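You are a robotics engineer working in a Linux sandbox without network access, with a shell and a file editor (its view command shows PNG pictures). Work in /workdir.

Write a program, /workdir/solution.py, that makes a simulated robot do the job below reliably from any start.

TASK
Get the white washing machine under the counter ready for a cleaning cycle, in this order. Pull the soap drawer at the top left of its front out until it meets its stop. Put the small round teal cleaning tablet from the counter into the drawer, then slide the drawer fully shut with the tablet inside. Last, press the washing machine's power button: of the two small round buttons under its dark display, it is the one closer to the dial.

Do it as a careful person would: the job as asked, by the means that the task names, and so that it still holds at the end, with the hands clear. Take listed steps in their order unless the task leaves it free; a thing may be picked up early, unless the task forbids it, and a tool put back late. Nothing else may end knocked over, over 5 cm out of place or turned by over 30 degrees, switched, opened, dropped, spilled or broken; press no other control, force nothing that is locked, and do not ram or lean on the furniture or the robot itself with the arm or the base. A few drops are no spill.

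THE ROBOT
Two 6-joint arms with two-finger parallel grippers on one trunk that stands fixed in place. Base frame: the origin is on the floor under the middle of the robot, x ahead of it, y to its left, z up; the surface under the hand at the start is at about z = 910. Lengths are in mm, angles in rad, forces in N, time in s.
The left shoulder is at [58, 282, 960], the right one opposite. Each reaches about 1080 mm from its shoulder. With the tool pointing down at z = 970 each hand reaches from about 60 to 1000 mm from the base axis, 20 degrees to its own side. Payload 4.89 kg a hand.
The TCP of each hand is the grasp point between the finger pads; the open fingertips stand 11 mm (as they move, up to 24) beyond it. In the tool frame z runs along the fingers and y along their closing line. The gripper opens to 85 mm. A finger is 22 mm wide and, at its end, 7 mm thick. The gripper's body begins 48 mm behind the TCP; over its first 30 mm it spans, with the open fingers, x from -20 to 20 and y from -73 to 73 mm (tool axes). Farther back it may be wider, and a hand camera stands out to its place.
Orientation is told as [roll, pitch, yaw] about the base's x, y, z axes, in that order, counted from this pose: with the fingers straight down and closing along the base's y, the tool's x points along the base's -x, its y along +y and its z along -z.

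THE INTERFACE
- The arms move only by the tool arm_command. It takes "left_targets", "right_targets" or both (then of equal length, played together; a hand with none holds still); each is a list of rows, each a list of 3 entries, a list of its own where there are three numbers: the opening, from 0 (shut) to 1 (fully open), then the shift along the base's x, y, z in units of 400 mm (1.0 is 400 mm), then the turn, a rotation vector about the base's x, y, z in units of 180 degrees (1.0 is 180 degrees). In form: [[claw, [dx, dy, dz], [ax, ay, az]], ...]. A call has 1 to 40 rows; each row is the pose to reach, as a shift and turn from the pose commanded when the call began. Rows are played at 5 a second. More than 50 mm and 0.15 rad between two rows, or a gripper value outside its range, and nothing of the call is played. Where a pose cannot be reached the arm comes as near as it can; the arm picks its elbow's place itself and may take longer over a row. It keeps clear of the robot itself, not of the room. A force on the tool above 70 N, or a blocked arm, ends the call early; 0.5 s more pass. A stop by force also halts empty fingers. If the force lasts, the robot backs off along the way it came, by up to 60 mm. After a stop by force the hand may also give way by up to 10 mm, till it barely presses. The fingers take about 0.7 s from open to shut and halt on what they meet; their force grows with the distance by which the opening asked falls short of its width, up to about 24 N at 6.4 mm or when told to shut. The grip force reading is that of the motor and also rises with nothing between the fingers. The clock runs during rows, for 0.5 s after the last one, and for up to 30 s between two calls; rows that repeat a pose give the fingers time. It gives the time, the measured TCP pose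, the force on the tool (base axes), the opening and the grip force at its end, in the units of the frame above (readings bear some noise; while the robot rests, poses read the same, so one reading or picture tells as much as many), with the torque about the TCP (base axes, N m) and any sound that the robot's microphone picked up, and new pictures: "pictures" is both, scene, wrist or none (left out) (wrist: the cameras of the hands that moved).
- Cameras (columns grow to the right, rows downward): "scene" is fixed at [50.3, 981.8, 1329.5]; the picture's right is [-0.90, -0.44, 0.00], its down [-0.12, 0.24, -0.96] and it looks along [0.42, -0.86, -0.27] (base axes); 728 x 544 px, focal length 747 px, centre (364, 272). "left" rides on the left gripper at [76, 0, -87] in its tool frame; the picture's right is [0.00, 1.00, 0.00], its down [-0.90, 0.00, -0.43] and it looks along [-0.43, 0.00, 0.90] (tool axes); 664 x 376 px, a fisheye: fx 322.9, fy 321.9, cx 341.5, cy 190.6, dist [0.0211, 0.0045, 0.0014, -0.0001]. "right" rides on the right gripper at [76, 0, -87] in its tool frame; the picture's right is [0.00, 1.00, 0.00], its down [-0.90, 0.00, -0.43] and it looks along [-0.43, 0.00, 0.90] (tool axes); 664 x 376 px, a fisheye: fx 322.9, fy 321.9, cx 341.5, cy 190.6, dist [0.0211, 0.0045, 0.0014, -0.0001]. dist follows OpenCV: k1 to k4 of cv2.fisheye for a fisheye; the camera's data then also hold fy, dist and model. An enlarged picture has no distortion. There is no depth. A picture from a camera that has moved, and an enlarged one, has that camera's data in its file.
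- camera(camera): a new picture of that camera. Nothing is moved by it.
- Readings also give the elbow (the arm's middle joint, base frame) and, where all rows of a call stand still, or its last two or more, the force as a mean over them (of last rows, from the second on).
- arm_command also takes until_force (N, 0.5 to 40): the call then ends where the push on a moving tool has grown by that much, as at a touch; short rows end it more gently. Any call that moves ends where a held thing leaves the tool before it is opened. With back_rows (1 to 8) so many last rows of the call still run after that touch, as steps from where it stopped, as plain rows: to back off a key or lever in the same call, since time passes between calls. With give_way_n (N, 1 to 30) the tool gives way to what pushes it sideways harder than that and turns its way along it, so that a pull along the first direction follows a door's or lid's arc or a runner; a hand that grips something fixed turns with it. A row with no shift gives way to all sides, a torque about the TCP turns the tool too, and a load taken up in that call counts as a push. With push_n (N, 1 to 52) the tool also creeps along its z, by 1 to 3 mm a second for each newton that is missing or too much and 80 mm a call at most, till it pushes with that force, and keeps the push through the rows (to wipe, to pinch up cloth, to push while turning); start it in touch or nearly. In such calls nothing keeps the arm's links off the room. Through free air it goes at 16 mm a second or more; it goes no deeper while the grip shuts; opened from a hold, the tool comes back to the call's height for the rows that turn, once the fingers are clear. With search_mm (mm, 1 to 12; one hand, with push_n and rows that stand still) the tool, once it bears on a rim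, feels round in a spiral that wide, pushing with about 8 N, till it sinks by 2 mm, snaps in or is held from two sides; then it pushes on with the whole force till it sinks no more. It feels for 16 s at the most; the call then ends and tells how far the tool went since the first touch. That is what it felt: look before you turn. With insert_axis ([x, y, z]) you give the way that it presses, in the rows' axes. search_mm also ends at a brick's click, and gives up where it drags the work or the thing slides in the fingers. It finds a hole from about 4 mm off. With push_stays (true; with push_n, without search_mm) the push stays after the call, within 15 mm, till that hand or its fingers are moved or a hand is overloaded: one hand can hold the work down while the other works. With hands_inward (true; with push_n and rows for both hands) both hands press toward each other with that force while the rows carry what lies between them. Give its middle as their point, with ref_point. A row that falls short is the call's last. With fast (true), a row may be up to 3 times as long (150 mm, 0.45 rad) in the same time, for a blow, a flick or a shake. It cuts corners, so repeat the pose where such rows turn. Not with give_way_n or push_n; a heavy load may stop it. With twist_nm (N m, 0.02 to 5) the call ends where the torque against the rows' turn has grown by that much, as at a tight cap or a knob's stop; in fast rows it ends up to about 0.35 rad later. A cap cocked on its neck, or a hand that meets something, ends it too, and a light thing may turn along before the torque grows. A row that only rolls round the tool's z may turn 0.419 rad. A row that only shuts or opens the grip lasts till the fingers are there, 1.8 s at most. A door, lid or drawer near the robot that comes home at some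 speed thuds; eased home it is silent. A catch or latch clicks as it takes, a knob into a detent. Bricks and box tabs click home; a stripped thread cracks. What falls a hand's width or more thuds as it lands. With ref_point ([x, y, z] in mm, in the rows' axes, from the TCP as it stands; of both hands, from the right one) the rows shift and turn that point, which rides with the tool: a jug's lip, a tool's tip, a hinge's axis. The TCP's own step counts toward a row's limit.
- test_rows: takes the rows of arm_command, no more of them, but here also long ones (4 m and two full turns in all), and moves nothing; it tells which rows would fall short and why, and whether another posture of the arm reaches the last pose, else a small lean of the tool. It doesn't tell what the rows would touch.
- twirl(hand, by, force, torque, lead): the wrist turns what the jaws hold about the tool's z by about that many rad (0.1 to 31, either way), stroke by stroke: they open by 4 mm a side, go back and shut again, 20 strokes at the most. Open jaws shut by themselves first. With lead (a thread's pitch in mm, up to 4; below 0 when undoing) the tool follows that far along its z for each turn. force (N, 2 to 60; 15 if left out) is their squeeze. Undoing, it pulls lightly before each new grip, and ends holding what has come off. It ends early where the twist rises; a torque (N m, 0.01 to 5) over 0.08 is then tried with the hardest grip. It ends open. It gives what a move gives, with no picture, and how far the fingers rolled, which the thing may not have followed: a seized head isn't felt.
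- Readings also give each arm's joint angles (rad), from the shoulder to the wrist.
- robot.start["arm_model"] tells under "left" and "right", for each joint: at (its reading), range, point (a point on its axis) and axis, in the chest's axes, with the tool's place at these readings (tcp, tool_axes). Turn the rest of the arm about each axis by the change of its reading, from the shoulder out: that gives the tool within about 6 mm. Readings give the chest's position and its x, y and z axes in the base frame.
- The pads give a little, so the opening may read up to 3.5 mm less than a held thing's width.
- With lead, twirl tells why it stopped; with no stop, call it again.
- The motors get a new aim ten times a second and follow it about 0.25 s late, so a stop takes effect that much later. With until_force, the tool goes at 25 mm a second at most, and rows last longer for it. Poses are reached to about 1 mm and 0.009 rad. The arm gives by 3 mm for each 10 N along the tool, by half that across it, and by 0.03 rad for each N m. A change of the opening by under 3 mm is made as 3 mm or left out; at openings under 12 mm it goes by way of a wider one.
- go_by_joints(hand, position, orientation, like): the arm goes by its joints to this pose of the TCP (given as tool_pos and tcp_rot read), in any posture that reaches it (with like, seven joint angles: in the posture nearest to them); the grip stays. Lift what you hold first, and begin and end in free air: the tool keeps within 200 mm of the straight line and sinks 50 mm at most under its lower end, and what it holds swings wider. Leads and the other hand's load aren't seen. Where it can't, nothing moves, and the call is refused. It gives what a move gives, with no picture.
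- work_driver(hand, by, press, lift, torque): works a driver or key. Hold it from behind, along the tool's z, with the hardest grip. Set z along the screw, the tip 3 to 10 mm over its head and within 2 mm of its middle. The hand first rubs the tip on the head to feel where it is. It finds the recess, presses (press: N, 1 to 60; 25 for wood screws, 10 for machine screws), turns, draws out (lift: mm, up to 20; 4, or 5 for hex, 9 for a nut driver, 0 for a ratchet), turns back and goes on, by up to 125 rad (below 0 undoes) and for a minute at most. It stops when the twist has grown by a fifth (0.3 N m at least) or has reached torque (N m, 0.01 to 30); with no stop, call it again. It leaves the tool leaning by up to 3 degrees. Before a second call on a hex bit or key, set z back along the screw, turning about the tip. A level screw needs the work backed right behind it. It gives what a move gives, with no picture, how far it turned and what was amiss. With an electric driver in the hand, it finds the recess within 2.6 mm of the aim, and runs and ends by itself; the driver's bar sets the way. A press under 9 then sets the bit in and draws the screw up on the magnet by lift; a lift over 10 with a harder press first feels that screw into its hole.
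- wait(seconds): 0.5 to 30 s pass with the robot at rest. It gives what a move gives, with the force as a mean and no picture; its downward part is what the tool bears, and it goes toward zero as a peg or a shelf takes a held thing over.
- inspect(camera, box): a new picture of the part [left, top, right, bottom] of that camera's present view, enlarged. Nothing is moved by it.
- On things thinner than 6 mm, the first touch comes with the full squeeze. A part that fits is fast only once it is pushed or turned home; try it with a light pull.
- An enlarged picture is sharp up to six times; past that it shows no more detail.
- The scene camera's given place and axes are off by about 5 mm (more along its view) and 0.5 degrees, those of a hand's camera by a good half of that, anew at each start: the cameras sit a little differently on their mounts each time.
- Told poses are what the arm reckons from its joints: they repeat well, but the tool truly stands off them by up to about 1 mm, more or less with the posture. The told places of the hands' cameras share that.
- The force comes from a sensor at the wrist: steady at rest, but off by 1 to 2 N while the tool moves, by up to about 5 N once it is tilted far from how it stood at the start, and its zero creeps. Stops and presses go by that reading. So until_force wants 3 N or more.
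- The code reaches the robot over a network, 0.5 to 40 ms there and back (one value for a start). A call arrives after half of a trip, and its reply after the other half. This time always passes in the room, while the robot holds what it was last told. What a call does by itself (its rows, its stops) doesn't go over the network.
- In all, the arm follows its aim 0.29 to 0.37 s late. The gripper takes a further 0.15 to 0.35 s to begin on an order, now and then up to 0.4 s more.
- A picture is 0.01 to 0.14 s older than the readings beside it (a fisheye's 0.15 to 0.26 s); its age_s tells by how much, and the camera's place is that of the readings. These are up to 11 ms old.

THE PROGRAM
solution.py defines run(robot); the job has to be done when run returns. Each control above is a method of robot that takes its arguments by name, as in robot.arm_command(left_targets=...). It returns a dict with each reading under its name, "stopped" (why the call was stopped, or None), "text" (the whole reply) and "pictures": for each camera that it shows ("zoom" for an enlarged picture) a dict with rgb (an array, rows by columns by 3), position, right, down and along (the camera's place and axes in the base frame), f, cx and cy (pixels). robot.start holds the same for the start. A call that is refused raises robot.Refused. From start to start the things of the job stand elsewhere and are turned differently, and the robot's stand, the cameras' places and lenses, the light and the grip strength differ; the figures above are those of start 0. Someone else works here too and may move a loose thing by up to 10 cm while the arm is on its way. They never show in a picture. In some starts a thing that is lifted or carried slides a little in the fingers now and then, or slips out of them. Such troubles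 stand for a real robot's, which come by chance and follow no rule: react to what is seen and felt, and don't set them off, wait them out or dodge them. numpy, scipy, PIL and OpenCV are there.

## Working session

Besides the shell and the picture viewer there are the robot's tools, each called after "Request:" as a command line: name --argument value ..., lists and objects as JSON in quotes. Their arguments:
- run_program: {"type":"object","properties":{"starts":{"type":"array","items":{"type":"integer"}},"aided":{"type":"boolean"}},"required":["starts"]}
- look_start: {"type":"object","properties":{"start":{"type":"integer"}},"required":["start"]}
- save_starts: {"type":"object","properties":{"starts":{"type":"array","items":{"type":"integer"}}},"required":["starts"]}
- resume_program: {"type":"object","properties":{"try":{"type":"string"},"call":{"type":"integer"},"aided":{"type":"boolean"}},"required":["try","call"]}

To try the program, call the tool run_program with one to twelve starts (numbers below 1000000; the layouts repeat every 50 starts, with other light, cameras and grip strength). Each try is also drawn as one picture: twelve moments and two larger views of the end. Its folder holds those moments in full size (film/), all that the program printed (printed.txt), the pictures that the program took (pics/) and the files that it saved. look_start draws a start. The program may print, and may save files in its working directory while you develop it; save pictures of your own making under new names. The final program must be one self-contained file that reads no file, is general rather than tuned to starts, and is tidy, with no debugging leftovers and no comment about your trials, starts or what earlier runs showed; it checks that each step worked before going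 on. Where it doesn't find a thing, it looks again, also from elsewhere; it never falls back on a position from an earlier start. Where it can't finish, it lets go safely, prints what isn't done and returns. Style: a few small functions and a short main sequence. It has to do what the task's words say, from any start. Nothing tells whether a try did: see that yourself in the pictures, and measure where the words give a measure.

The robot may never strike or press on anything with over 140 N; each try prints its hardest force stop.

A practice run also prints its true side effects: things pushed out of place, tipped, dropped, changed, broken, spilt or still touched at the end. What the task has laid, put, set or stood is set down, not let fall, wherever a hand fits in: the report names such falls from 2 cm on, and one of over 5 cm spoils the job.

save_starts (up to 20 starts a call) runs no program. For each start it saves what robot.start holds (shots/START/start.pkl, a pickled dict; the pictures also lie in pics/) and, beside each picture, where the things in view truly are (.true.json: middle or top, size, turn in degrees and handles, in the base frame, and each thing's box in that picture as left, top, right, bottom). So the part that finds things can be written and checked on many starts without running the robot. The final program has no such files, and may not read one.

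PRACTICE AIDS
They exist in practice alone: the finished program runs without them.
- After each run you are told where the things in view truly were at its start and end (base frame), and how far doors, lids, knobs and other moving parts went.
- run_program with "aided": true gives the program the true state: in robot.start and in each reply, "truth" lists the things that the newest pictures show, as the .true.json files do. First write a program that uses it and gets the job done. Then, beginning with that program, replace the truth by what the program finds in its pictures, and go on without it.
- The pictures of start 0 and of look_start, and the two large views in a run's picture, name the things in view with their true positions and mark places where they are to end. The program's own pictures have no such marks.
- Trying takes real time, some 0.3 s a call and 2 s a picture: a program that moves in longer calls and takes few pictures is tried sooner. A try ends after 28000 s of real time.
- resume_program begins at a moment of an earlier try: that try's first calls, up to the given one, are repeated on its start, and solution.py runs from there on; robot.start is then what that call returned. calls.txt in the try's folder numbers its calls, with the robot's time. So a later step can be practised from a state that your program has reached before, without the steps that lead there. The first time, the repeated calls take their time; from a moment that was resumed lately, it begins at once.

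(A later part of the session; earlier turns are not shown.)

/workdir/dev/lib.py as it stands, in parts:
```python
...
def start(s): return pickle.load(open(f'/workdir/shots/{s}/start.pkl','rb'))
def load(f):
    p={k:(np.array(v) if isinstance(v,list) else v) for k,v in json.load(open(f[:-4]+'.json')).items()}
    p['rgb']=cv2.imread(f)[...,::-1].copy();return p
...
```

```bash
cd /workdir/dev && cat > main.py <<'E'
"""Readies the washing machine: pulls the soap drawer, lays the tablet in, shuts it and presses power."""
import cv2
import numpy as np
from scipy.optimize import least_squares
from scipy.signal import fftconvolve
from scipy.spatial import cKDTree
from scipy.spatial.transform import Rotation

# Lengths are in mm. The work is laid out in the washer's frame, which is found in the pictures: x to the
# right along its front, y into it, z up, the origin on the floor under the front of the drawer's handle.
X, Y, Z = np.eye(3)
TOP, UNDERSIDE, EDGE, WALL = 910., 870., -32., -160.    # the counter, and the wall it ends at
FRONT = 24.                                             # the face of the control panel
DISPLAY, DISPLAY_HALF = np.array([392.5, FRONT, 796.5]), np.array([74.5, 15.5])
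HANDLE = np.array([42., -4., 758.])                     # the TCP at the handle, a fingertip on the drawer
TRAVEL, TRAY_FLOOR, TRAY_RIM = 200., 740., 815.         # the drawer
TABLET_HEIGHT = 7.
FURNITURE = np.array([                                  # boxes that the arm keeps off
    [[-400, -900, 0], [WALL, 600, 2500]],               # side wall
    [[WALL, 570, 0], [2500, 700, 2500]],                # back wall
    [[WALL, EDGE, UNDERSIDE], [2500, 570, TOP]],        # counter
    [[WALL, 20, 0], [2500, 570, UNDERSIDE]],            # the machines
    [[-30, -25, 240], [1100, 30, 668]],                 # their doors
    [[610, 225, TOP], [1060, 570, 1265]],               # towel warmer
    [[200, 435, TOP], [460, 535, 1102]],                # radio
    [[-100, 390, TOP], [0, 500, 1135]],                 # softener
    [[WALL, 340, 1440], [2500, 570, 1700]],             # shelf
    [[WALL, -805, 1388], [163, -100, 1440]],            # airer
    [[WALL, -805, 1440], [70, -100, 1560]],
    [[120, -365, 1218], [175, -160, 1400]],             # the laundry on it
    [[0, -640, 1305], [172, -460, 1400]],
    [[0, -775, 1320], [50, -630, 1400]],
    [[-112, -625, 1212], [-65, -295, 1400]]])
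CLUTTER = np.array([[WALL, 0, TOP], [2500, 570, TOP + 65]])     # where loose things may stand
OPEN_DRAWER = np.array([[-105, -TRAVEL, 720], [112, 30, 828]])
DOUBT = np.array([[WALL, EDGE - 80, 0], [2500, 570, TOP + 40]])  # where the counter may be, seen from afar

PLATFORM = np.array([[[-300, -560, 740], [170, 560, 800]]])     # the robot's own, in its base frame
JOINT_LOW = np.array([-2.9, -1.5, 0.16, 0.3, 0.35, -2.98])
JOINT_HIGH = np.array([2.9, 1.9, 2.7, 4.65, 2.88, 2.98])
TIP, PAD = 24.3, 11.                                    # the fingertips beyond the TCP; half a pad's width


class Trouble(Exception):
    """A step that could not be finished."""


class Halted(Trouble):
    """A move through free air that ended early."""


# Poses and distances

def unit(v):
    return np.asarray(v, float) / np.linalg.norm(v)


def pose(position, along=Z, side=X):
    """A 4x4 pose whose z is `along` and whose x is as near to `side` as it can be."""
    z = unit(along)
    y = unit(np.cross(z, side))
    return np.vstack([np.column_stack([np.cross(y, z), y, z, position]), [0, 0, 0, 1]])


def upright(position, turn):
    return pose(position, Z, [np.cos(turn), np.sin(turn), 0])


def shifted(tool, by):
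    return np.vstack([np.column_stack([tool[:3, :3], tool[:3, 3] + by]), tool[3]])


def backed(tool, by):
    return shifted(tool, -by * tool[:3, 2])


def carried(frame, points):
    return np.asarray(points, float) @ frame[:3, :3].T + frame[:3, 3]


def leaning(tip, lean, heading, side=1):
    """A pose with the fingertips at `tip`, pointing down and by `lean` toward `heading` (degrees).

    The fingers close level. The camera is on the upper side, or with side -1 on the lower.
    """
    lean, heading = np.radians([lean, heading])
    toward = np.cos(heading) * X + np.sin(heading) * Y
    along = np.sin(lean) * toward - np.cos(lean) * Z
    return pose(tip - TIP * along, along, side * toward)


def at_handle(out):
    """The pose at the handle of a drawer that is so far out: one finger over the other, the wrist off the door."""
    return pose(HANDLE - out * Y, [-0.4506, 0.8844, -0.1219], -X)


def line(start, end, step=40., turn=0.12):
    """The poses of a straight move, without its first."""
    way = end[:3, 3] - start[:3, 3]
    spin = Rotation.from_matrix(end[:3, :3] @ start[:3, :3].T).as_rotvec()
    count = int(max(np.linalg.norm(way) / step, np.linalg.norm(spin) / turn)) + 1
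    parts = np.arange(1, count + 1)[:, None] / count
    poses = np.tile(start, (count, 1, 1))
    poses[:, :3, :3] = Rotation.from_rotvec(parts * spin).as_matrix() @ start[:3, :3]
    poses[:, :3, 3] += parts * way
    return poses


def box_gap(centres, radii, boxes):
    """The least gap between any of the balls and any of the boxes, for each posture."""
    points = centres[..., None, :]
    outside = np.maximum(np.maximum(boxes[:, 0] - points, points - boxes[:, 1]), 0)
    return (np.linalg.norm(outside, axis=-1).min(-1) - radii).min(-1)


def ball_gap(centres, radii, others, other_radii):
    apart = np.linalg.norm(centres[:, :, None] - others[:, None], axis=-1)
    return (apart - radii[:, None] - other_radii).min((1, 2))


# The robot

def skeleton(shoulder, sign, joints):
    """For rows of joint angles: the tool poses, and balls that cover the arm, the hand's last (base frame)."""
    heading, lift, elbow, bend, lean, roll = np.atleast_2d(joints).T[..., None]
    ahead = np.cos(heading) * X + sign * np.sin(heading) * Y
    inward = sign * np.cross(Z, ahead)

    def raised(angle):
        return np.sin(angle) * ahead + np.cos(angle) * Z

    knee = shoulder + 425 * raised(lift)
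    cuff = knee + 392 * raised(lift + elbow) + 134 * inward
    link = raised(lift + elbow - bend + np.pi / 2)
    z = np.sin(lean) * raised(lift + elbow - bend + np.pi) + np.cos(lean) * inward
    x = -np.cos(roll) * link - sign * np.sin(roll) * np.cross(z, link)
    y, wrist = np.cross(z, x), cuff + 100 * link
    tcp = wrist + 242.2 * z
    rods = [(shoulder + 138 * inward, knee + 138 * inward, 56, 6), (knee + 160 * inward, knee, 60, 3),
            (knee, cuff - 134 * inward, 44, 8), (cuff - 140 * inward, cuff, 42, 3),
            (cuff - 15 * link, wrist, 42, 3), (wrist - 15 * z, tcp - 110 * z, 40, 4),
            (tcp - 65 * z - 48 * y, tcp - 65 * z + 48 * y, 25, 3), (tcp - 25 * z, tcp, 20, 2),
            (tcp + 84 * x - 103 * z, tcp + 50 * x - 110 * z, 27, 2)]
    centres = np.concatenate([np.linspace(a, b, n, axis=1) for a, b, _, n in rods], 1)
    tools = np.tile(np.eye(4), (len(tcp), 1, 1))
    tools[:, :3] = np.stack([x, y, z, tcp], -1)
    return tools, centres, np.concatenate([[r] * n for _, _, r, n in rods])


class Arm:
    """The right arm, which does all the work, with poses in the washer's frame. The left arm stays as it is."""

    def __init__(self, robot):
        self.robot, self.state = robot, dict(robot.start)
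        self.frame, self.obstacles, self.opening = np.eye(4), [CLUTTER], 85.
        chest = np.array(self.state["chest position"])
        self.shoulder = chest + [60, -420, 0]
        self.other = skeleton(chest + [60, 420, 0], -1, np.delete(self.state["left_joint angles"], 2))[1:]

    def call(self, control, **arguments):
        try:
            reply = getattr(self.robot, control)(**arguments)
        except self.robot.Refused as refusal:
            raise Trouble(f"the robot refused: {refusal}") from refusal
        self.state.update(reply)
        return reply

    @property
    def joints(self):
        return np.delete(self.state["right_joint angles"], 2)

    @property
    def tool(self):
        axes = Rotation.from_euler("xyz", self.state["right_tcp_rot"]).apply([-Z, -X])
        return np.linalg.inv(self.frame) @ pose(self.state["right_tool_pos"], *axes)

    @property
    def holds(self):
        """Whether the fingers are shut on something as wide as the tablet or the handle."""
        return self.opening == 0 and 12 < self.state["right_opening"] < 35

    def solve(self, tools):
        """The joint angles for tool poses; NaN where a pose is out of reach."""
        tools = self.frame @ np.reshape(tools, (-1, 4, 4))
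        x, z = tools[:, :3, 0], tools[:, :3, 2]
        wrist = tools[:, :3, 3] - 242.2 * z - self.shoulder
        with np.errstate(invalid="ignore"):
            heading = np.arctan2(wrist[:, 1], wrist[:, 0]) - np.arcsin(134 / np.hypot(*wrist.T[:2]))
            ahead = np.outer(np.cos(heading), X) + np.outer(np.sin(heading), Y)
            left = np.cross(Z, ahead)
            link = np.cross(z, left)
            lean = np.arctan2(np.linalg.norm(link, axis=1), (z * left).sum(1))
            link /= np.sin(lean)[:, None]
            out, up = ((wrist - 100 * link) * ahead).sum(1), (wrist - 100 * link)[:, 2]
            elbow = np.arccos((out ** 2 + up ** 2 - 425 ** 2 - 392 ** 2) / (2 * 425 * 392))
            lift = np.arctan2(out, up) - np.arctan2(392 * np.sin(elbow), 425 + 392 * np.cos(elbow))
            bend = (lift + elbow + np.pi / 2 - np.arctan2((link * ahead).sum(1), link[:, 2])) % (2 * np.pi)
            roll = np.arctan2((np.cross(x, link) * z).sum(1), -(link * x).sum(1))
        joints = np.column_stack([heading, lift, elbow, bend, lean, roll])
        joints[~((joints > JOINT_LOW) & (joints < JOINT_HIGH)).all(1)] = np.nan
        return joints

    def clearance(self, joints, obstacles=None, hand=True):
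        """How far each posture keeps from the furniture, the obstacles and the robot (the hand too, if asked)."""
        _, centres, radii = skeleton(self.shoulder, 1, joints)
        boxes = np.array([*FURNITURE, *(self.obstacles if obstacles is None else obstacles)])
        parts = slice(None if hand else -7)
        gaps = [box_gap(carried(np.linalg.inv(self.frame), centres[:, parts]), radii[parts], boxes),
                box_gap(centres[:, 3:], radii[3:], PLATFORM), ball_gap(centres, radii, *self.other),
                ball_gap(centres[:, -7:], radii[-7:], centres[:, :18], radii[:18]) + 15]
        return np.nan_to_num(np.min(gaps, 0), nan=-1e3)

    def route(self, goal, margin=30.):
        """Joint angles along a short way to `goal` that keeps clear of everything."""
        ends = np.array([self.joints, self.solve(goal)[0]])
        spare = self.clearance(ends) - 3
        if spare[1] < -3:
            raise Trouble("the arm has no room to get there")

        def filled(corners):
            return np.vstack([np.linspace(a, b, int(np.abs(b - a) @ [16, 16, 12, 8, 8, 6]) + 2)[1:]
                              for a, b in zip(corners, corners[1:])])

        def clear(way):
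            wanted = (spare + 60 * np.linalg.norm(way[:, None] - ends, axis=-1)).min(1).clip(None, margin)
            return all((self.clearance(way[k::4]) >= wanted[k::4]).all() for k in range(min(4, len(way))))

        random = np.random.default_rng(0)
        for spread in np.linspace(0, 0.7, 1500):
            parts = np.sort(random.random((random.integers(1, 3), 1)), 0)
            vias = ends[0] + parts * (ends[1] - ends[0]) + random.normal(0, spread, (len(parts), 6))
            way = filled([ends[0], *vias.clip(JOINT_LOW, JOINT_HIGH), ends[1]])
            if clear(way):
                return way
        if margin < 20:
            raise Trouble("the arm finds no clear way")
        return self.route(goal, margin / 2)

    def play(self, poses, **options):
        """Runs through the poses; returns why the robot stopped early, if it did."""
        axes = self.frame[:3, :3]
        for first in range(0, len(poses), 40):
            now = self.tool
            rows = [[self.opening / 85, (axes @ (p[:3, 3] - now[:3, 3]) / 400).tolist(),
                     (axes @ Rotation.from_matrix(p[:3, :3] @ now[:3, :3].T).as_rotvec() / np.pi).tolist()]
                    for p in poses[first:first + 40]]
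            stopped = self.call("arm_command", right_targets=rows, **options)["stopped"]
            if stopped:
                return stopped
        return None

    def move(self, *goals, step=30., **options):
        """Straight moves from goal to goal."""
        return self.play([p for a, b in zip([self.tool, *goals], goals) for p in line(a, b, step)], **options)

    def travel(self, goal):
        """A move through free air, round whatever is in the way."""
        marks = np.linalg.inv(self.frame) @ skeleton(self.shoulder, 1, self.route(goal))[0]
        poses = [self.tool]
        for mark, after in zip(marks, [*marks[1:], goal]):
            if len(line(poses[-1], after, 44, 0.135)) > 1:
                poses.extend(line(poses[-1], mark, 44, 0.135))
        stopped = self.play([*poses[1:], *line(poses[-1], goal)])
        if stopped or np.linalg.norm(self.tool[:3, 3] - goal[:3, 3]) > 10:
            raise Halted(f"the arm did not get through: {stopped or 'it fell short'}")

    def grip(self, opening):
        self.opening = opening
        self.play([self.tool] * 3)

    def look(self, corners=None):
        """A view from the hand's camera; with corners, an enlarged one of what lies between them."""
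        view = View(self.call("camera", camera="right")["pictures"]["right"], self.frame)
        if corners is None:
            return view
        pixels = np.transpose(view.pixels(np.array(corners))).clip(0, view.rgb.shape[1::-1])
        box = [int(value) for value in (*pixels.min(0), *pixels.max(0))]
        return View(self.call("inspect", camera="right", box=box)["pictures"]["zoom"], self.frame)


# Seeing

class View:
    """A picture with its camera, placed in the given frame."""

    def __init__(self, picture, frame=np.eye(4)):
        self.lens, self.rgb = picture, np.asarray(picture["rgb"], np.float32) / 255
        self.eye = carried(np.linalg.inv(frame), picture["position"])
        self.axes = frame[:3, :3].T @ np.column_stack([picture[k] for k in ("right", "down", "along")])

    def pixels(self, points):
        x, y, z = np.moveaxis((points - self.eye) @ self.axes, -1, 0)
        off = np.hypot(x, y) + 1e-9
        angle = np.minimum(np.arctan2(off, z), 1.5)
        if self.lens.get("model") == "fisheye":
            scale = angle * np.polyval([*self.lens["dist"][::-1], 1], angle ** 2) / off
        else:
            scale = np.tan(angle) / off
        return (np.float32(self.lens["cx"] - 0.5 + self.lens["f"] * x * scale),
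                np.float32(self.lens["cy"] - 0.5 + self.lens.get("fy", self.lens["f"]) * y * scale))

    def colours(self, points):
        """The colours at a grid of points; NaN where the picture doesn't show them."""
        return cv2.remap(self.rgb, *self.pixels(points), cv2.INTER_LINEAR, borderValue=[np.nan] * 3)

    def detail(self, points, normal):
        """How finely the picture shows a surface at these points, from 0 to 1."""
        rays = points - self.eye
        far = np.linalg.norm(rays, axis=-1)
        return np.minimum(self.lens["f"] / far * np.sqrt(np.abs(rays @ normal) / far) / 0.6, 1)


def grid(xs, ys, zs):
    """The points of a plane: two of the arguments are ranges, which become its rows and columns."""
    return np.stack(np.meshgrid(xs, ys, zs, indexing="ij"), -1).squeeze().astype(float)


def hsv(colours):
    return np.moveaxis(cv2.cvtColor(np.float32(np.nan_to_num(colours)), cv2.COLOR_RGB2HSV), -1, 0)


def woodiness(colours):
    """From 1 for the colour of the counter's wood to 0 for others."""
    hue, saturation, value = hsv(colours)
    return np.clip((saturation - 0.28) / 0.16, 0, 1) * (np.abs(hue - 29) < 15) * (value > 0.17)


def plainness(colours):
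    """From 1 for pale colours, as of the walls and the washer, to 0 for strong or dark ones."""
    _, saturation, value = hsv(colours)
    return np.clip((0.42 - saturation) / 0.12, 0, 1) * (value > 0.2)


def contrast(colours):
    """How much lighter each place is than the places round it; 0 where nothing is seen."""
    seen = np.float32(np.isfinite(colours[..., 0]))
    light = np.log(np.nan_to_num(colours).mean(-1) + 0.05) * seen
    return (light - cv2.GaussianBlur(light, (0, 0), 6) / (cv2.GaussianBlur(seen, (0, 0), 6) + 1e-6)) * seen


def counter_edges(views):
    """The clearest straight borders of wood that face the robot: their strengths, and frames along them."""
    span, votes = np.arange(-1500, 1500, 6.), 0
    top = grid(span, span, TOP)
    for view in views:
        faces = np.array([view.colours(top), view.colours(top - (TOP - UNDERSIDE) * Z)])
        vote = np.minimum(*map(woodiness, faces)) - np.maximum(*map(plainness, faces))
        votes = votes + vote * np.isfinite(faces).all((0, -1)) * view.detail(top, Z)
    places, votes, edges = top[votes != 0], votes[votes != 0], []
    for turn in np.radians(np.arange(-225, 45, 1.)):
        frame = upright([0, 0, 0], turn)
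        summed = np.cumsum(np.bincount((places @ frame[:3, 1] / 4).clip(0, 400).astype(int), votes, 401)[1:-1])
        rise = summed[12:] - 2 * summed[6:-6] + summed[:-12]
        edges.append((rise.max(), shifted(frame, (4 * (rise.argmax() + 8) - EDGE) * frame[:3, 1])))
    peaks = [edge for k, edge in enumerate(edges) if edge[0] == max(e[0] for e in edges[max(k - 6, 0):k + 7])]
    return sorted(peaks, key=lambda edge: -edge[0])[:4]


def match_front(views, frame):
    """Slides a sketch of washer and dryer along the frame's x; returns how well it fits best, and the frame there."""
    xs, zs = np.arange(-1900, 1900, 8.), np.arange(-60, 860, 8.)
    x, _, z = np.moveaxis(grid(np.arange(-250, 1100, 8.), 0, zs), -1, 0)
    doors = np.minimum(np.hypot(x - 190, z - 430), np.hypot(x - 840, z - 430)) < 200
    display = (np.abs(x - DISPLAY[0]) < DISPLAY_HALF[0]) & (np.abs(z - DISPLAY[2]) < DISPLAY_HALF[1])
    sketch = np.select([z < 20, doors, display, x < WALL, x < -105, x < 490, x < 545, z > 720],
                       [0.45, 0.48, 0.1, 0.8, 0.6, 1.0, 0.35, 0.25], 0.65)
    front = carried(frame, grid(xs, FRONT, zs))
    seen = np.zeros(front.shape[:2], np.float32)
    for view in views:
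        if (view.eye - frame[:3, 3]) @ frame[:3, 1] < -150:
            seen += contrast(view.colours(front)).clip(-0.3, 0.3) * view.detail(front, frame[:3, 1])
    fits = cv2.matchTemplate(seen, contrast(np.float32(sketch[..., None])), cv2.TM_CCORR)[:, 0]
    return fits.max(), shifted(frame, (xs[fits.argmax()] + 250) * frame[:3, 0])


def see_display(view):
    """The washer's frame within the view's frame, from the outline of the dark display; None if it isn't seen."""
    places = grid(np.arange(200, 590, 0.5), FRONT, np.arange(730, 865, 0.5))
    light = np.nan_to_num(view.colours(places).mean(-1))
    dark = np.uint8(light < 0.5 * np.percentile(light, 70))
    for outline in cv2.findContours(dark, cv2.RETR_LIST, cv2.CHAIN_APPROX_NONE)[0]:
        height, length = np.sort(cv2.minAreaRect(outline)[1]) / 2
        if not (100 < length < 220 and 3.5 * height < length < 6.5 * height):
            continue
        points = places[outline[:, 0, 1], outline[:, 0, 0]]

        def misses(guess):
            back = np.linalg.inv(upright(guess[:3], guess[3]))
            eye, rays = carried(back, view.eye), (points - view.eye) @ back[:3, :3].T
            hits = eye + rays * (FRONT - eye[1]) / rays[:, 1:2]
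            return (np.abs(hits - DISPLAY)[:, ::2] - DISPLAY_HALF).max(1) - guess[4]

        centre = view.eye + (points.mean(0) - view.eye) * 2 * DISPLAY_HALF[0] / length
        fit = least_squares(misses, [*(centre - DISPLAY), 0, 0], loss="soft_l1", x_scale=[1, 1, 1, 0.005, 0.2])
        if np.abs(fit.fun).mean() < 0.8 and abs(fit.x[2]) < 15:
            return upright(fit.x[:3] * [1, 1, 0], fit.x[3])
    return None


def see_rings(view, places, radius, count):
    """The middles of the clearest round outlines of that radius in a grid of 0.5 mm; fewer if there aren't so many."""
    light = cv2.GaussianBlur(np.log(np.nan_to_num(view.colours(places).mean(-1)) + 0.05), (0, 0), 1.2)
    slope = np.gradient(light, axis=0) + 1j * np.gradient(light, axis=1)
    span = np.arange(-radius - 2, radius + 2.1, 0.5)
    spokes = span[:, None] + 1j * span
    ring = np.abs(np.abs(spokes) - radius) < 1
    fit = fftconvolve(slope ** 2 / (np.abs(slope) ** 2 + 0.008 ** 2), ring * np.exp(-2j * np.angle(spokes)), "same").real
    fit, found = fit / ring.sum(), []
    while len(found) < count and fit.max() > 0.3:
        found.append(places[np.unravel_index(fit.argmax(), fit.shape)])
        fit[np.linalg.norm(places - found[-1], axis=-1) < 3 * radius] = 0
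    return found


def see_power_button(view):
    """Of the two buttons under the display, the one that is closer to the dial; None if they aren't all seen."""
    buttons = see_rings(view, grid(np.arange(290, 485, 0.5), FRONT - 4, np.arange(738, 779, 0.5)), 8.5, 2)
    dials = see_rings(view, grid(np.arange(135, 300, 0.5), FRONT - 22, np.arange(735, 820, 0.5)), 21., 1)
    if len(buttons) < 2 or not dials:
        return None
    return min(buttons, key=lambda button: np.linalg.norm(button - dials[0]))


def display_lit(view):
    light = view.colours(grid(DISPLAY[0] + np.arange(-35, 35.), FRONT, DISPLAY[2] + np.arange(-9, 9.))).mean(-1)
    return (light > 0.55).mean() > 0.05


def see_tablet(view, places):
    """The middle of a small teal patch that stands alone in a grid of 1 mm; None if there is none."""
    wood = view.rgb[woodiness(view.rgb) > 0.9]
    balance = [1, 0.75, 0.47] / np.median(wood, 0) if len(wood) > 2000 else 1
    hue, saturation, _ = hsv(view.colours(places) * balance)
    green = (hue > 110) & (hue < 200) & (saturation > 0.22)
    teal = green * np.clip(1.2 - np.abs(hue - 175) / 25, 0, 1)
    apart = np.hypot(*np.mgrid[-26:27, -26:27])
    disc, ring = apart < 8, np.abs(apart - 23) < 3
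    fit = fftconvolve(teal, disc / disc.sum(), "same") - fftconvolve(green * 1., ring / ring.sum(), "same")
    if fit.max() < 0.35:
        return None
    middle = places[np.unravel_index(fit.argmax(), fit.shape)]
    for _ in range(3):
        middle = places[green & (np.linalg.norm(places - middle, axis=-1) < 17)].mean(0)
    return middle


def on_counter(near=(320, 270), reach=(480, 310)):
    """A grid of places where the tablet may lie."""
    xs, ys = (np.arange(middle - half, middle + half) for middle, half in zip(near, reach))
    return grid(xs, ys, TOP + TABLET_HEIGHT / 2)


def taken_places(views, spot):
    """The places round the tablet where something may stand: those that no view looks through to the wood."""
    taken = [np.zeros((1, 3))]
    for height in np.arange(TOP + 10, TOP + 61, 10):
        places = grid(spot[0] + np.arange(-160, 161, 4), spot[1] + np.arange(-160, 161, 4), height)
        eye = views[-1].eye
        behind = eye + (places - eye) * (spot[2] - eye[2]) / (height - eye[2])
        free = (np.linalg.norm(behind - spot, axis=-1) < 19) | (places[..., 1] < EDGE)
        for view in views:
            free |= woodiness(view.colours(places)) > 0.6
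        taken.append(places[cv2.morphologyEx(np.uint8(~free), cv2.MORPH_OPEN, np.ones((3, 3))) > 0])
    return cKDTree(np.vstack(taken))


# Planning

def hand_outline():
    """Points on the half-open gripper and its camera, in the tool's frame."""
    heights = np.arange(0, 120, 8.)
    widths = np.interp(heights, [0, 25, 40, 90, 120], [11, 12, 20, 22, 38])
    spans = np.interp(heights, [0, 30, 45, 85, 120], [30, 36, 50, 68, 38])
    fingers = [[x * w, y * s, TIP - h] for h, w, s in zip(heights, widths, spans)
               for x in (-1, 1) for y in (-1, -0.5, 0, 0.5, 1)]
    return np.array(fingers + [[x, y, z] for x in (-60, -30, 30, 60, 95) for y in (-25, 25) for z in (-80, -115)])


def choose_grasp(arm, spot, taken):
    """The approach to the most upright grasp of the tablet that is in reach and leaves the hand room."""
    outline, choices = hand_outline(), []
    for lean in (0, 8, 16, 24, 30, 36, 42, 48):
        slope = np.tan(np.radians(lean))
        ahead = (min(5 / max(slope, 0.01), 2 * PAD) - 5 * slope) / 2    # of the pads' lowest corner
        for heading, side in [(heading, side) for heading in range(0, 360, 10) for side in (1, -1)]:
            grasp = leaning(np.array([*spot[:2], TOP + 1]), lean, heading, side)
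            across = side * grasp[:3, 0]
            grasp = shifted(grasp, PAD * across - ahead * unit(across * [1, 1, 0]))
            way = line(shifted(backed(grasp, 110 * np.hypot(1, slope)), 8 * Z), grasp, 25)
            joints = arm.solve(way)
            if np.isnan(joints).any():
                continue
            points = np.vstack([carried(tool, outline) for tool in way])
            room = min(taken.query(points)[0].min(), box_gap(points, 0, FURNITURE[FURNITURE[:, 1, 2] > TOP]),
                       arm.clearance(joints, hand=False).min() + 5, arm.clearance(joints[0])[0] + 15)
            ease = 15 * min(joints[-1, 2], 0.4) - 0.5 * abs(joints[0, 5] - 2) - lean * (0.3 if side > 0 else 0.45)
            if room > 4:
                choices.append((min(room, 20) + ease, way[0], grasp))
    if not choices:
        raise Trouble("the fingers have no room at the tablet")
    return max(choices, key=lambda choice: choice[0])[1:]


def way_into_tray(arm):
    """Poses that thread the hand between the counter's edge and the drawer's front, into the wide compartment."""
    zs, xs, ys = np.transpose([[990, 70, 10], [980, 50, -45], [920, 10, -72], [865, -25, -90], [825, -45, -111],
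                               [790, -45, -106], [779, -45, -103], [770, -45, -97], [764, -45, -89], [752, -45, -81]])
    for lowest in TRAY_FLOOR + np.array([-4, 4, 10, 16, 25]):
        for lean in range(14, 26, 2):
            slope, corner = np.tan(np.radians(lean)), PAD * np.sin(np.radians(lean))
            tips = [[np.interp(-z, -zs, xs) - max(TRAY_RIM - z, 0) * slope / 2, np.interp(-z, -zs, ys), z + corner]
                    for z in [*zs[zs > lowest], lowest]]
            way = [leaning(np.array(tip), lean, 180) for tip in tips]
            if arm.clearance(arm.solve(way), obstacles=[], hand=False).min() > 3:
                return way
    raise Trouble("the hand cannot reach into the drawer")


def hover(arm, spot, distance, leans=range(0, 60, 10), headings=range(0, 360, 15)):
    """Points the open hand at a spot of the counter, the camera as nearly above it as is easy."""
    poses = np.array([backed(leaning(np.array([*spot[:2], TOP]), lean, heading, side), distance)
                      for lean in leans for heading in headings for side in (1, -1)])
    joints = arm.solve(poses)
    aside = np.linalg.norm((poses @ [76, 0, -87, 1])[:, :2] - spot[:2], axis=1)
    cost = aside + 25 * np.abs(joints - arm.joints).max(1) - 100 * np.minimum(joints[:, 2], 0.5)
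    usable = np.flatnonzero(arm.clearance(joints) > 25)
    if len(usable):
        arm.opening = 85.
        arm.travel(poses[usable[cost[usable].argmin()]])
    return len(usable) > 0


# The steps

def look_at_panel(arm, see, what):
    """Looks at the control panel, from one place after another, until `see` finds its thing."""
    arm.opening = 85.
    for place in ([300, -215, 900], [380, -200, 915], [250, -230, 885]):
        arm.travel(pose(place, [-0.2, 1, -1], -Z))
        found = see(arm.look([[x, FRONT, z] for x in (130, 510) for z in (720, 835)]))
        if found is not None:
            return found
    raise Trouble(f"{what} is not to be seen")


def find_washer(arm):
    """Sets the frame: roughly from the first pictures, then from close by."""
    views = [View(picture) for picture in arm.state["pictures"].values()]
    matches = [(strength, *match_front(views, frame)) for strength, frame in counter_edges(views)]
    _, fit, arm.frame = max(matches, key=lambda match: match[0] * match[1])
    if fit < 25:
        raise Trouble("no washing machine is in sight")
    arm.obstacles = [CLUTTER, DOUBT]
    for along in (320, 450, 230):
        arm.travel(pose([along, -240, 920], [-0.2, 1, -1], -Z))
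        better = see_display(arm.look())
        if better is not None:
            arm.frame, arm.obstacles = arm.frame @ better, [CLUTTER]
            break
    arm.frame = arm.frame @ look_at_panel(arm, see_display, "the display")


def open_drawer(arm):
    """Feels for the drawer's front, takes its handle and pulls it out to its stop."""
    arm.opening = 45.
    arm.travel(at_handle(60))
    arm.move(at_handle(25))
    if not arm.move(at_handle(-20), step=3, until_force=5):
        raise Trouble("the drawer's front is not where it was seen")
    arm.frame = shifted(arm.frame, (arm.tool[1, 3] - HANDLE[1]) * arm.frame[:3, 1])
    for force in (15, 25, 40):
        if not arm.holds:
            arm.move(at_handle(HANDLE[1] - arm.tool[1, 3] + 4))
            arm.grip(0)
        if not arm.holds:
            raise Trouble("the fingers did not close on the handle")
        left = arm.tool[1, 3] - (HANDLE[1] - TRAVEL - 25)
        stopped = arm.move(shifted(arm.tool, -left * Y), step=6, until_force=force, give_way_n=5)
        if stopped and arm.holds and arm.tool[1, 3] < HANDLE[1] - TRAVEL:
            break
    else:
        raise Trouble("the drawer did not come out to its stop")
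    arm.move(shifted(arm.tool, -1.5 * Y))
    arm.grip(45)
    arm.move(shifted(arm.tool, 20 * X - 45 * Y))
    arm.obstacles = [CLUTTER, OPEN_DRAWER]


def find_tablet(arm):
    """Looks over the counter, from one place after another; returns the tablet's place and the views of it."""
    stations = [([130, 70], 330, (30, 40), range(90, 130, 10)), ([110, 280], 240), ([-30, 90], 240),
                ([400, 200], 240), ([170, 80], 240), ([-30, 280], 200), ([260, 340], 200)]
    for station in stations:
        if hover(arm, *station):
            wide = arm.look()
            spot = see_tablet(wide, on_counter())
            if spot is not None and hover(arm, spot, 170):
                close = arm.look()
                spot = see_tablet(close, on_counter(spot, (130, 130)))
                if spot is not None:
                    return spot, [wide, close]
    raise Trouble("the tablet is not to be seen on the counter")


def pick_tablet(arm):
    """One try at taking the tablet, given up if it has moved; tells whether it is in the hand."""
    spot, views = find_tablet(arm)
    above, grasp = choose_grasp(arm, spot, taken_places(views, spot))
    arm.opening = 44.
    arm.travel(above)
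    seen = see_tablet(arm.look(), on_counter(spot, (45, 45)))
    if seen is None or np.linalg.norm(seen - spot) > 10:
        return False
    grasp = shifted(grasp, seen - spot)
    arm.move(shifted(grasp, 12 * Z), step=15)
    arm.move(shifted(grasp, -8 * Z), step=1.5, until_force=4)
    down = arm.tool[2, 3] < grasp[2, 3] + 2
    arm.move(shifted(arm.tool, 2.5 * Z))
    now = see_tablet(arm.look(), on_counter(seen, (45, 45)))
    if down and now is not None and np.linalg.norm(now - seen) < 6:
        arm.grip(0)
    stopped = arm.move(shifted(arm.tool, 12 * Z), above, step=12)
    return arm.holds and not stopped


def lay_tablet(arm, way):
    """Carries the tablet into the drawer and sets it down; tells whether it is then seen to lie there."""
    arm.travel(way[0])
    if not arm.move(*way[1:5], step=25):
        arm.move(*way[5:], step=3, until_force=5)
    if arm.holds and arm.tool[2, 3] < way[-1][2, 3] + 15:
        arm.move(shifted(arm.tool, 1.5 * Z))
        arm.grip(28)
    arm.move(*[p for p in way[:2:-1] if p[2, 3] > arm.tool[2, 3] + 3], way[2], step=6, until_force=10)
    if arm.holds:
        raise Trouble("the hand did not get down into the drawer")
    for aside in (0, 60, 110):
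        arm.move(shifted(way[2], aside * X))
        tray = grid(np.arange(-100, 110.), np.arange(-175, 20.), TRAY_FLOOR + TABLET_HEIGHT / 2)
        if see_tablet(arm.look(), tray) is not None:
            return True
    return False


def load_tablet(arm):
    """Moves the tablet from the counter into the drawer, anew if it was moved or has slipped."""
    way = way_into_tray(arm)
    for _ in range(6):
        try:
            if pick_tablet(arm) and lay_tablet(arm, way):
                return
        except Halted:
            arm.play([arm.tool] * 4)
            if arm.holds:
                raise
    raise Trouble("the tablet could not be brought into the drawer")


def shut_drawer(arm):
    """Pushes the drawer home with a fingertip, as far in as it was felt to be at first."""
    arm.opening = 45.
    arm.travel(at_handle(TRAVEL + 45))
    arm.move(at_handle(TRAVEL + 15))
    for force in (15, 25, 40):
        if arm.move(at_handle(-18), step=6, until_force=force) and arm.tool[1, 3] > HANDLE[1] - 1:
            break
    else:
        raise Trouble("the drawer does not go fully shut")
    arm.move(shifted(arm.tool, 20 * X - 55 * Y))
    arm.obstacles = [CLUTTER]


def press_power(arm):
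    """Presses the button with the foremost corner of the shut fingers, harder each time, until the display lights."""
    arm.frame = arm.frame @ look_at_panel(arm, see_display, "the display")
    for force in (8, 20, 38):
        press = pose(look_at_panel(arm, see_power_button, "the power button"), [-0.17, 0.93, -0.34], -Z)
        corners = np.array([[x, y, TIP] for x in (-PAD, PAD) for y in (-7, 7)]) @ press[:3, :3].T
        press = shifted(press, -corners[corners[:, 1].argmax()])
        arm.opening = 0.
        arm.travel(shifted(press, -70 * Y))
        arm.move(shifted(press, -15 * Y))
        arm.move(shifted(press, 22 * Y), step=1.5, until_force=force)
        arm.move(shifted(press, -70 * Y))
        if look_at_panel(arm, display_lit, "the display"):
            return
    raise Trouble("the display stays dark")


def let_go(arm):
    """Sets down what the hand carries, opens the fingers and draws back."""
    if arm.holds and arm.tool[2, 2] < -0.5:
        arm.move(shifted(arm.tool, (TRAY_FLOOR - arm.tool[2, 3]) * Z), step=4, until_force=5)
    if arm.holds:
        arm.grip(arm.state["right_opening"] + 10)
    arm.move(backed(arm.tool, 40), step=4, until_force=8)


def run(robot):
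    arm = Arm(robot)
    steps = [("find the washing machine", find_washer), ("pull the soap drawer out", open_drawer),
             ("put the tablet into the drawer", load_tablet), ("shut the drawer", shut_drawer),
             ("press the power button", press_power)]
    for number, (_, step) in enumerate(steps):
        try:
            step(arm)
        except Trouble as trouble:
            print(f"Stopped, as {trouble}. Not done: {', '.join(name for name, _ in steps[number:])}.")
            return let_go(arm)
    print("The tablet is in the shut drawer and the washing machine is switched on.")
E
cat > dbg.py <<'E'


# ---- development logging
import sys as _sys, time as _time
_log = open("log.txt", "w")
def _say(*a):
    print(*a, file=_log, flush=True)
def _wrap(name):
    f = globals()[name]
    def g(*a, **k):
        t = _time.process_time(); r = f(*a, **k)
        s = r
        if name == "see_display" and r is not None: s = (r[:2, 3].round(1), round(np.degrees(np.arctan2(r[1, 0], r[0, 0])), 2))
        if name == "choose_grasp": s = (r[1][:3, 3].round(1), r[1][:3, 2].round(2), a[0].solve(r[1]).round(2))
        if name == "see_tablet" and r is not None: s = r.round(1)
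        _say(" ", name, s, f"{_time.process_time() - t:.1f}s")
        return r
    globals()[name] = g
for _n in ("see_display", "see_tablet", "see_power_button", "display_lit", "choose_grasp", "pick_tablet", "lay_tablet"): _wrap(_n)
_call = Arm.call
def _logged(self, control, **k):
    r = _call(self, control, **k)
    if control == "arm_command":
        fr = _sys._getframe(1)
        while fr.f_code.co_name in ("play", "move", "grip", "travel"): last = fr.f_code.co_name; fr = fr.f_back
        extra = [l[:160] for l in r["text"].split("\n") if not l.startswith(("left", "right_", "right joints", "chest", "clock", "stopped"))]
        _say(f"{r['clock']:.0f}", fr.f_code.co_name, len(k["right_targets"]), self.tool[:3, 3].round(1), "F", (np.array(r["right_force"]) @ self.frame[:3, :3]).round(0), "o", r["right_opening"],
             (r["stopped"] or "").replace("the force on the tool changed by as much as was asked", "TOUCH").split("; the commanded")[0][11:200], *extra)
    else:
        _say("  pic", control, "frame", self.frame[:2, 3].round(1), round(np.degrees(np.arctan2(self.frame[1, 0], self.frame[0, 0])), 2))
    return r
Arm.call = _logged
E
cat main.py dbg.py > ../solution.py
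cat > v7.py <<'E'
import sys,glob,re;from main import *;import lib
for f in sorted(glob.glob('../runs/0[01]*/pics/*.png')):
    s=int(re.search(r'start(\d+)',f)[1]);p=lib.load(f);v=View(p,lib.frame(s))
    if not(-420<v.eye[1]<-250 and 850<v.eye[2]<960) : continue
    r=see_display(v);b=see_power_button(v)
    print(f[8:],v.eye.round(),None if r is None else ((carried(r,DISPLAY)-DISPLAY)[:2].round(1),round(np.degrees(np.arctan2(r[1,0],r[0,0])),2)),b,display_lit(v))
E
python3 v7.py
```

```text
006_start0/pics/002_right.png [ 323. -329.  906.] (array([-0.6, -5.3]), np.float64(-0.32)) [342.  20. 761.] False
006_start0/pics/003_zoom.png [ 323. -329.  906.] (array([-1.4, -6.2]), np.float64(-0.54)) [341.5  20.  761.5] False
007_start0/pics/039_zoom.png [  12. -308.  943.] None None False
010_start0/pics/002_right.png [ 323. -329.  906.] (array([-1.9, -5.3]), np.float64(0.09)) [340.5  20.  761. ] False
010_start0/pics/003_zoom.png [ 323. -329.  906.] (array([-2.1, -5.9]), np.float64(-0.04)) [340.5  20.  760.5] False
011_start50/pics/002_right.png [ 323. -328.  906.] (array([-4.6, -1.1]), np.float64(-1.07)) [337.5  20.  762. ] False
011_start50/pics/003_zoom.png [ 323. -328.  906.] (array([-4.7, -1.7]), np.float64(-1.21)) [338.  20. 761.] False
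011_start50/pics/061_right.png [ 321. -329.  906.] (array([-3.7, -1.8]), np.float64(-0.49)) [338.5  20.  762. ] True
011_start50/pics/062_zoom.png [ 321. -329.  906.] (array([-3.7, -1.9]), np.float64(-0.86)) [339.   20.  761.5] True
011_start88/pics/002_right.png [ 322. -328.  906.] (array([-1.4,  4.6]), np.float64(-2.02)) [340.5  20.  759.5] False
011_start88/pics/003_zoom.png [ 322. -328.  906.] (array([-1.8,  4.2]), np.float64(-1.63)) [339.5  20.  759.5] False
```

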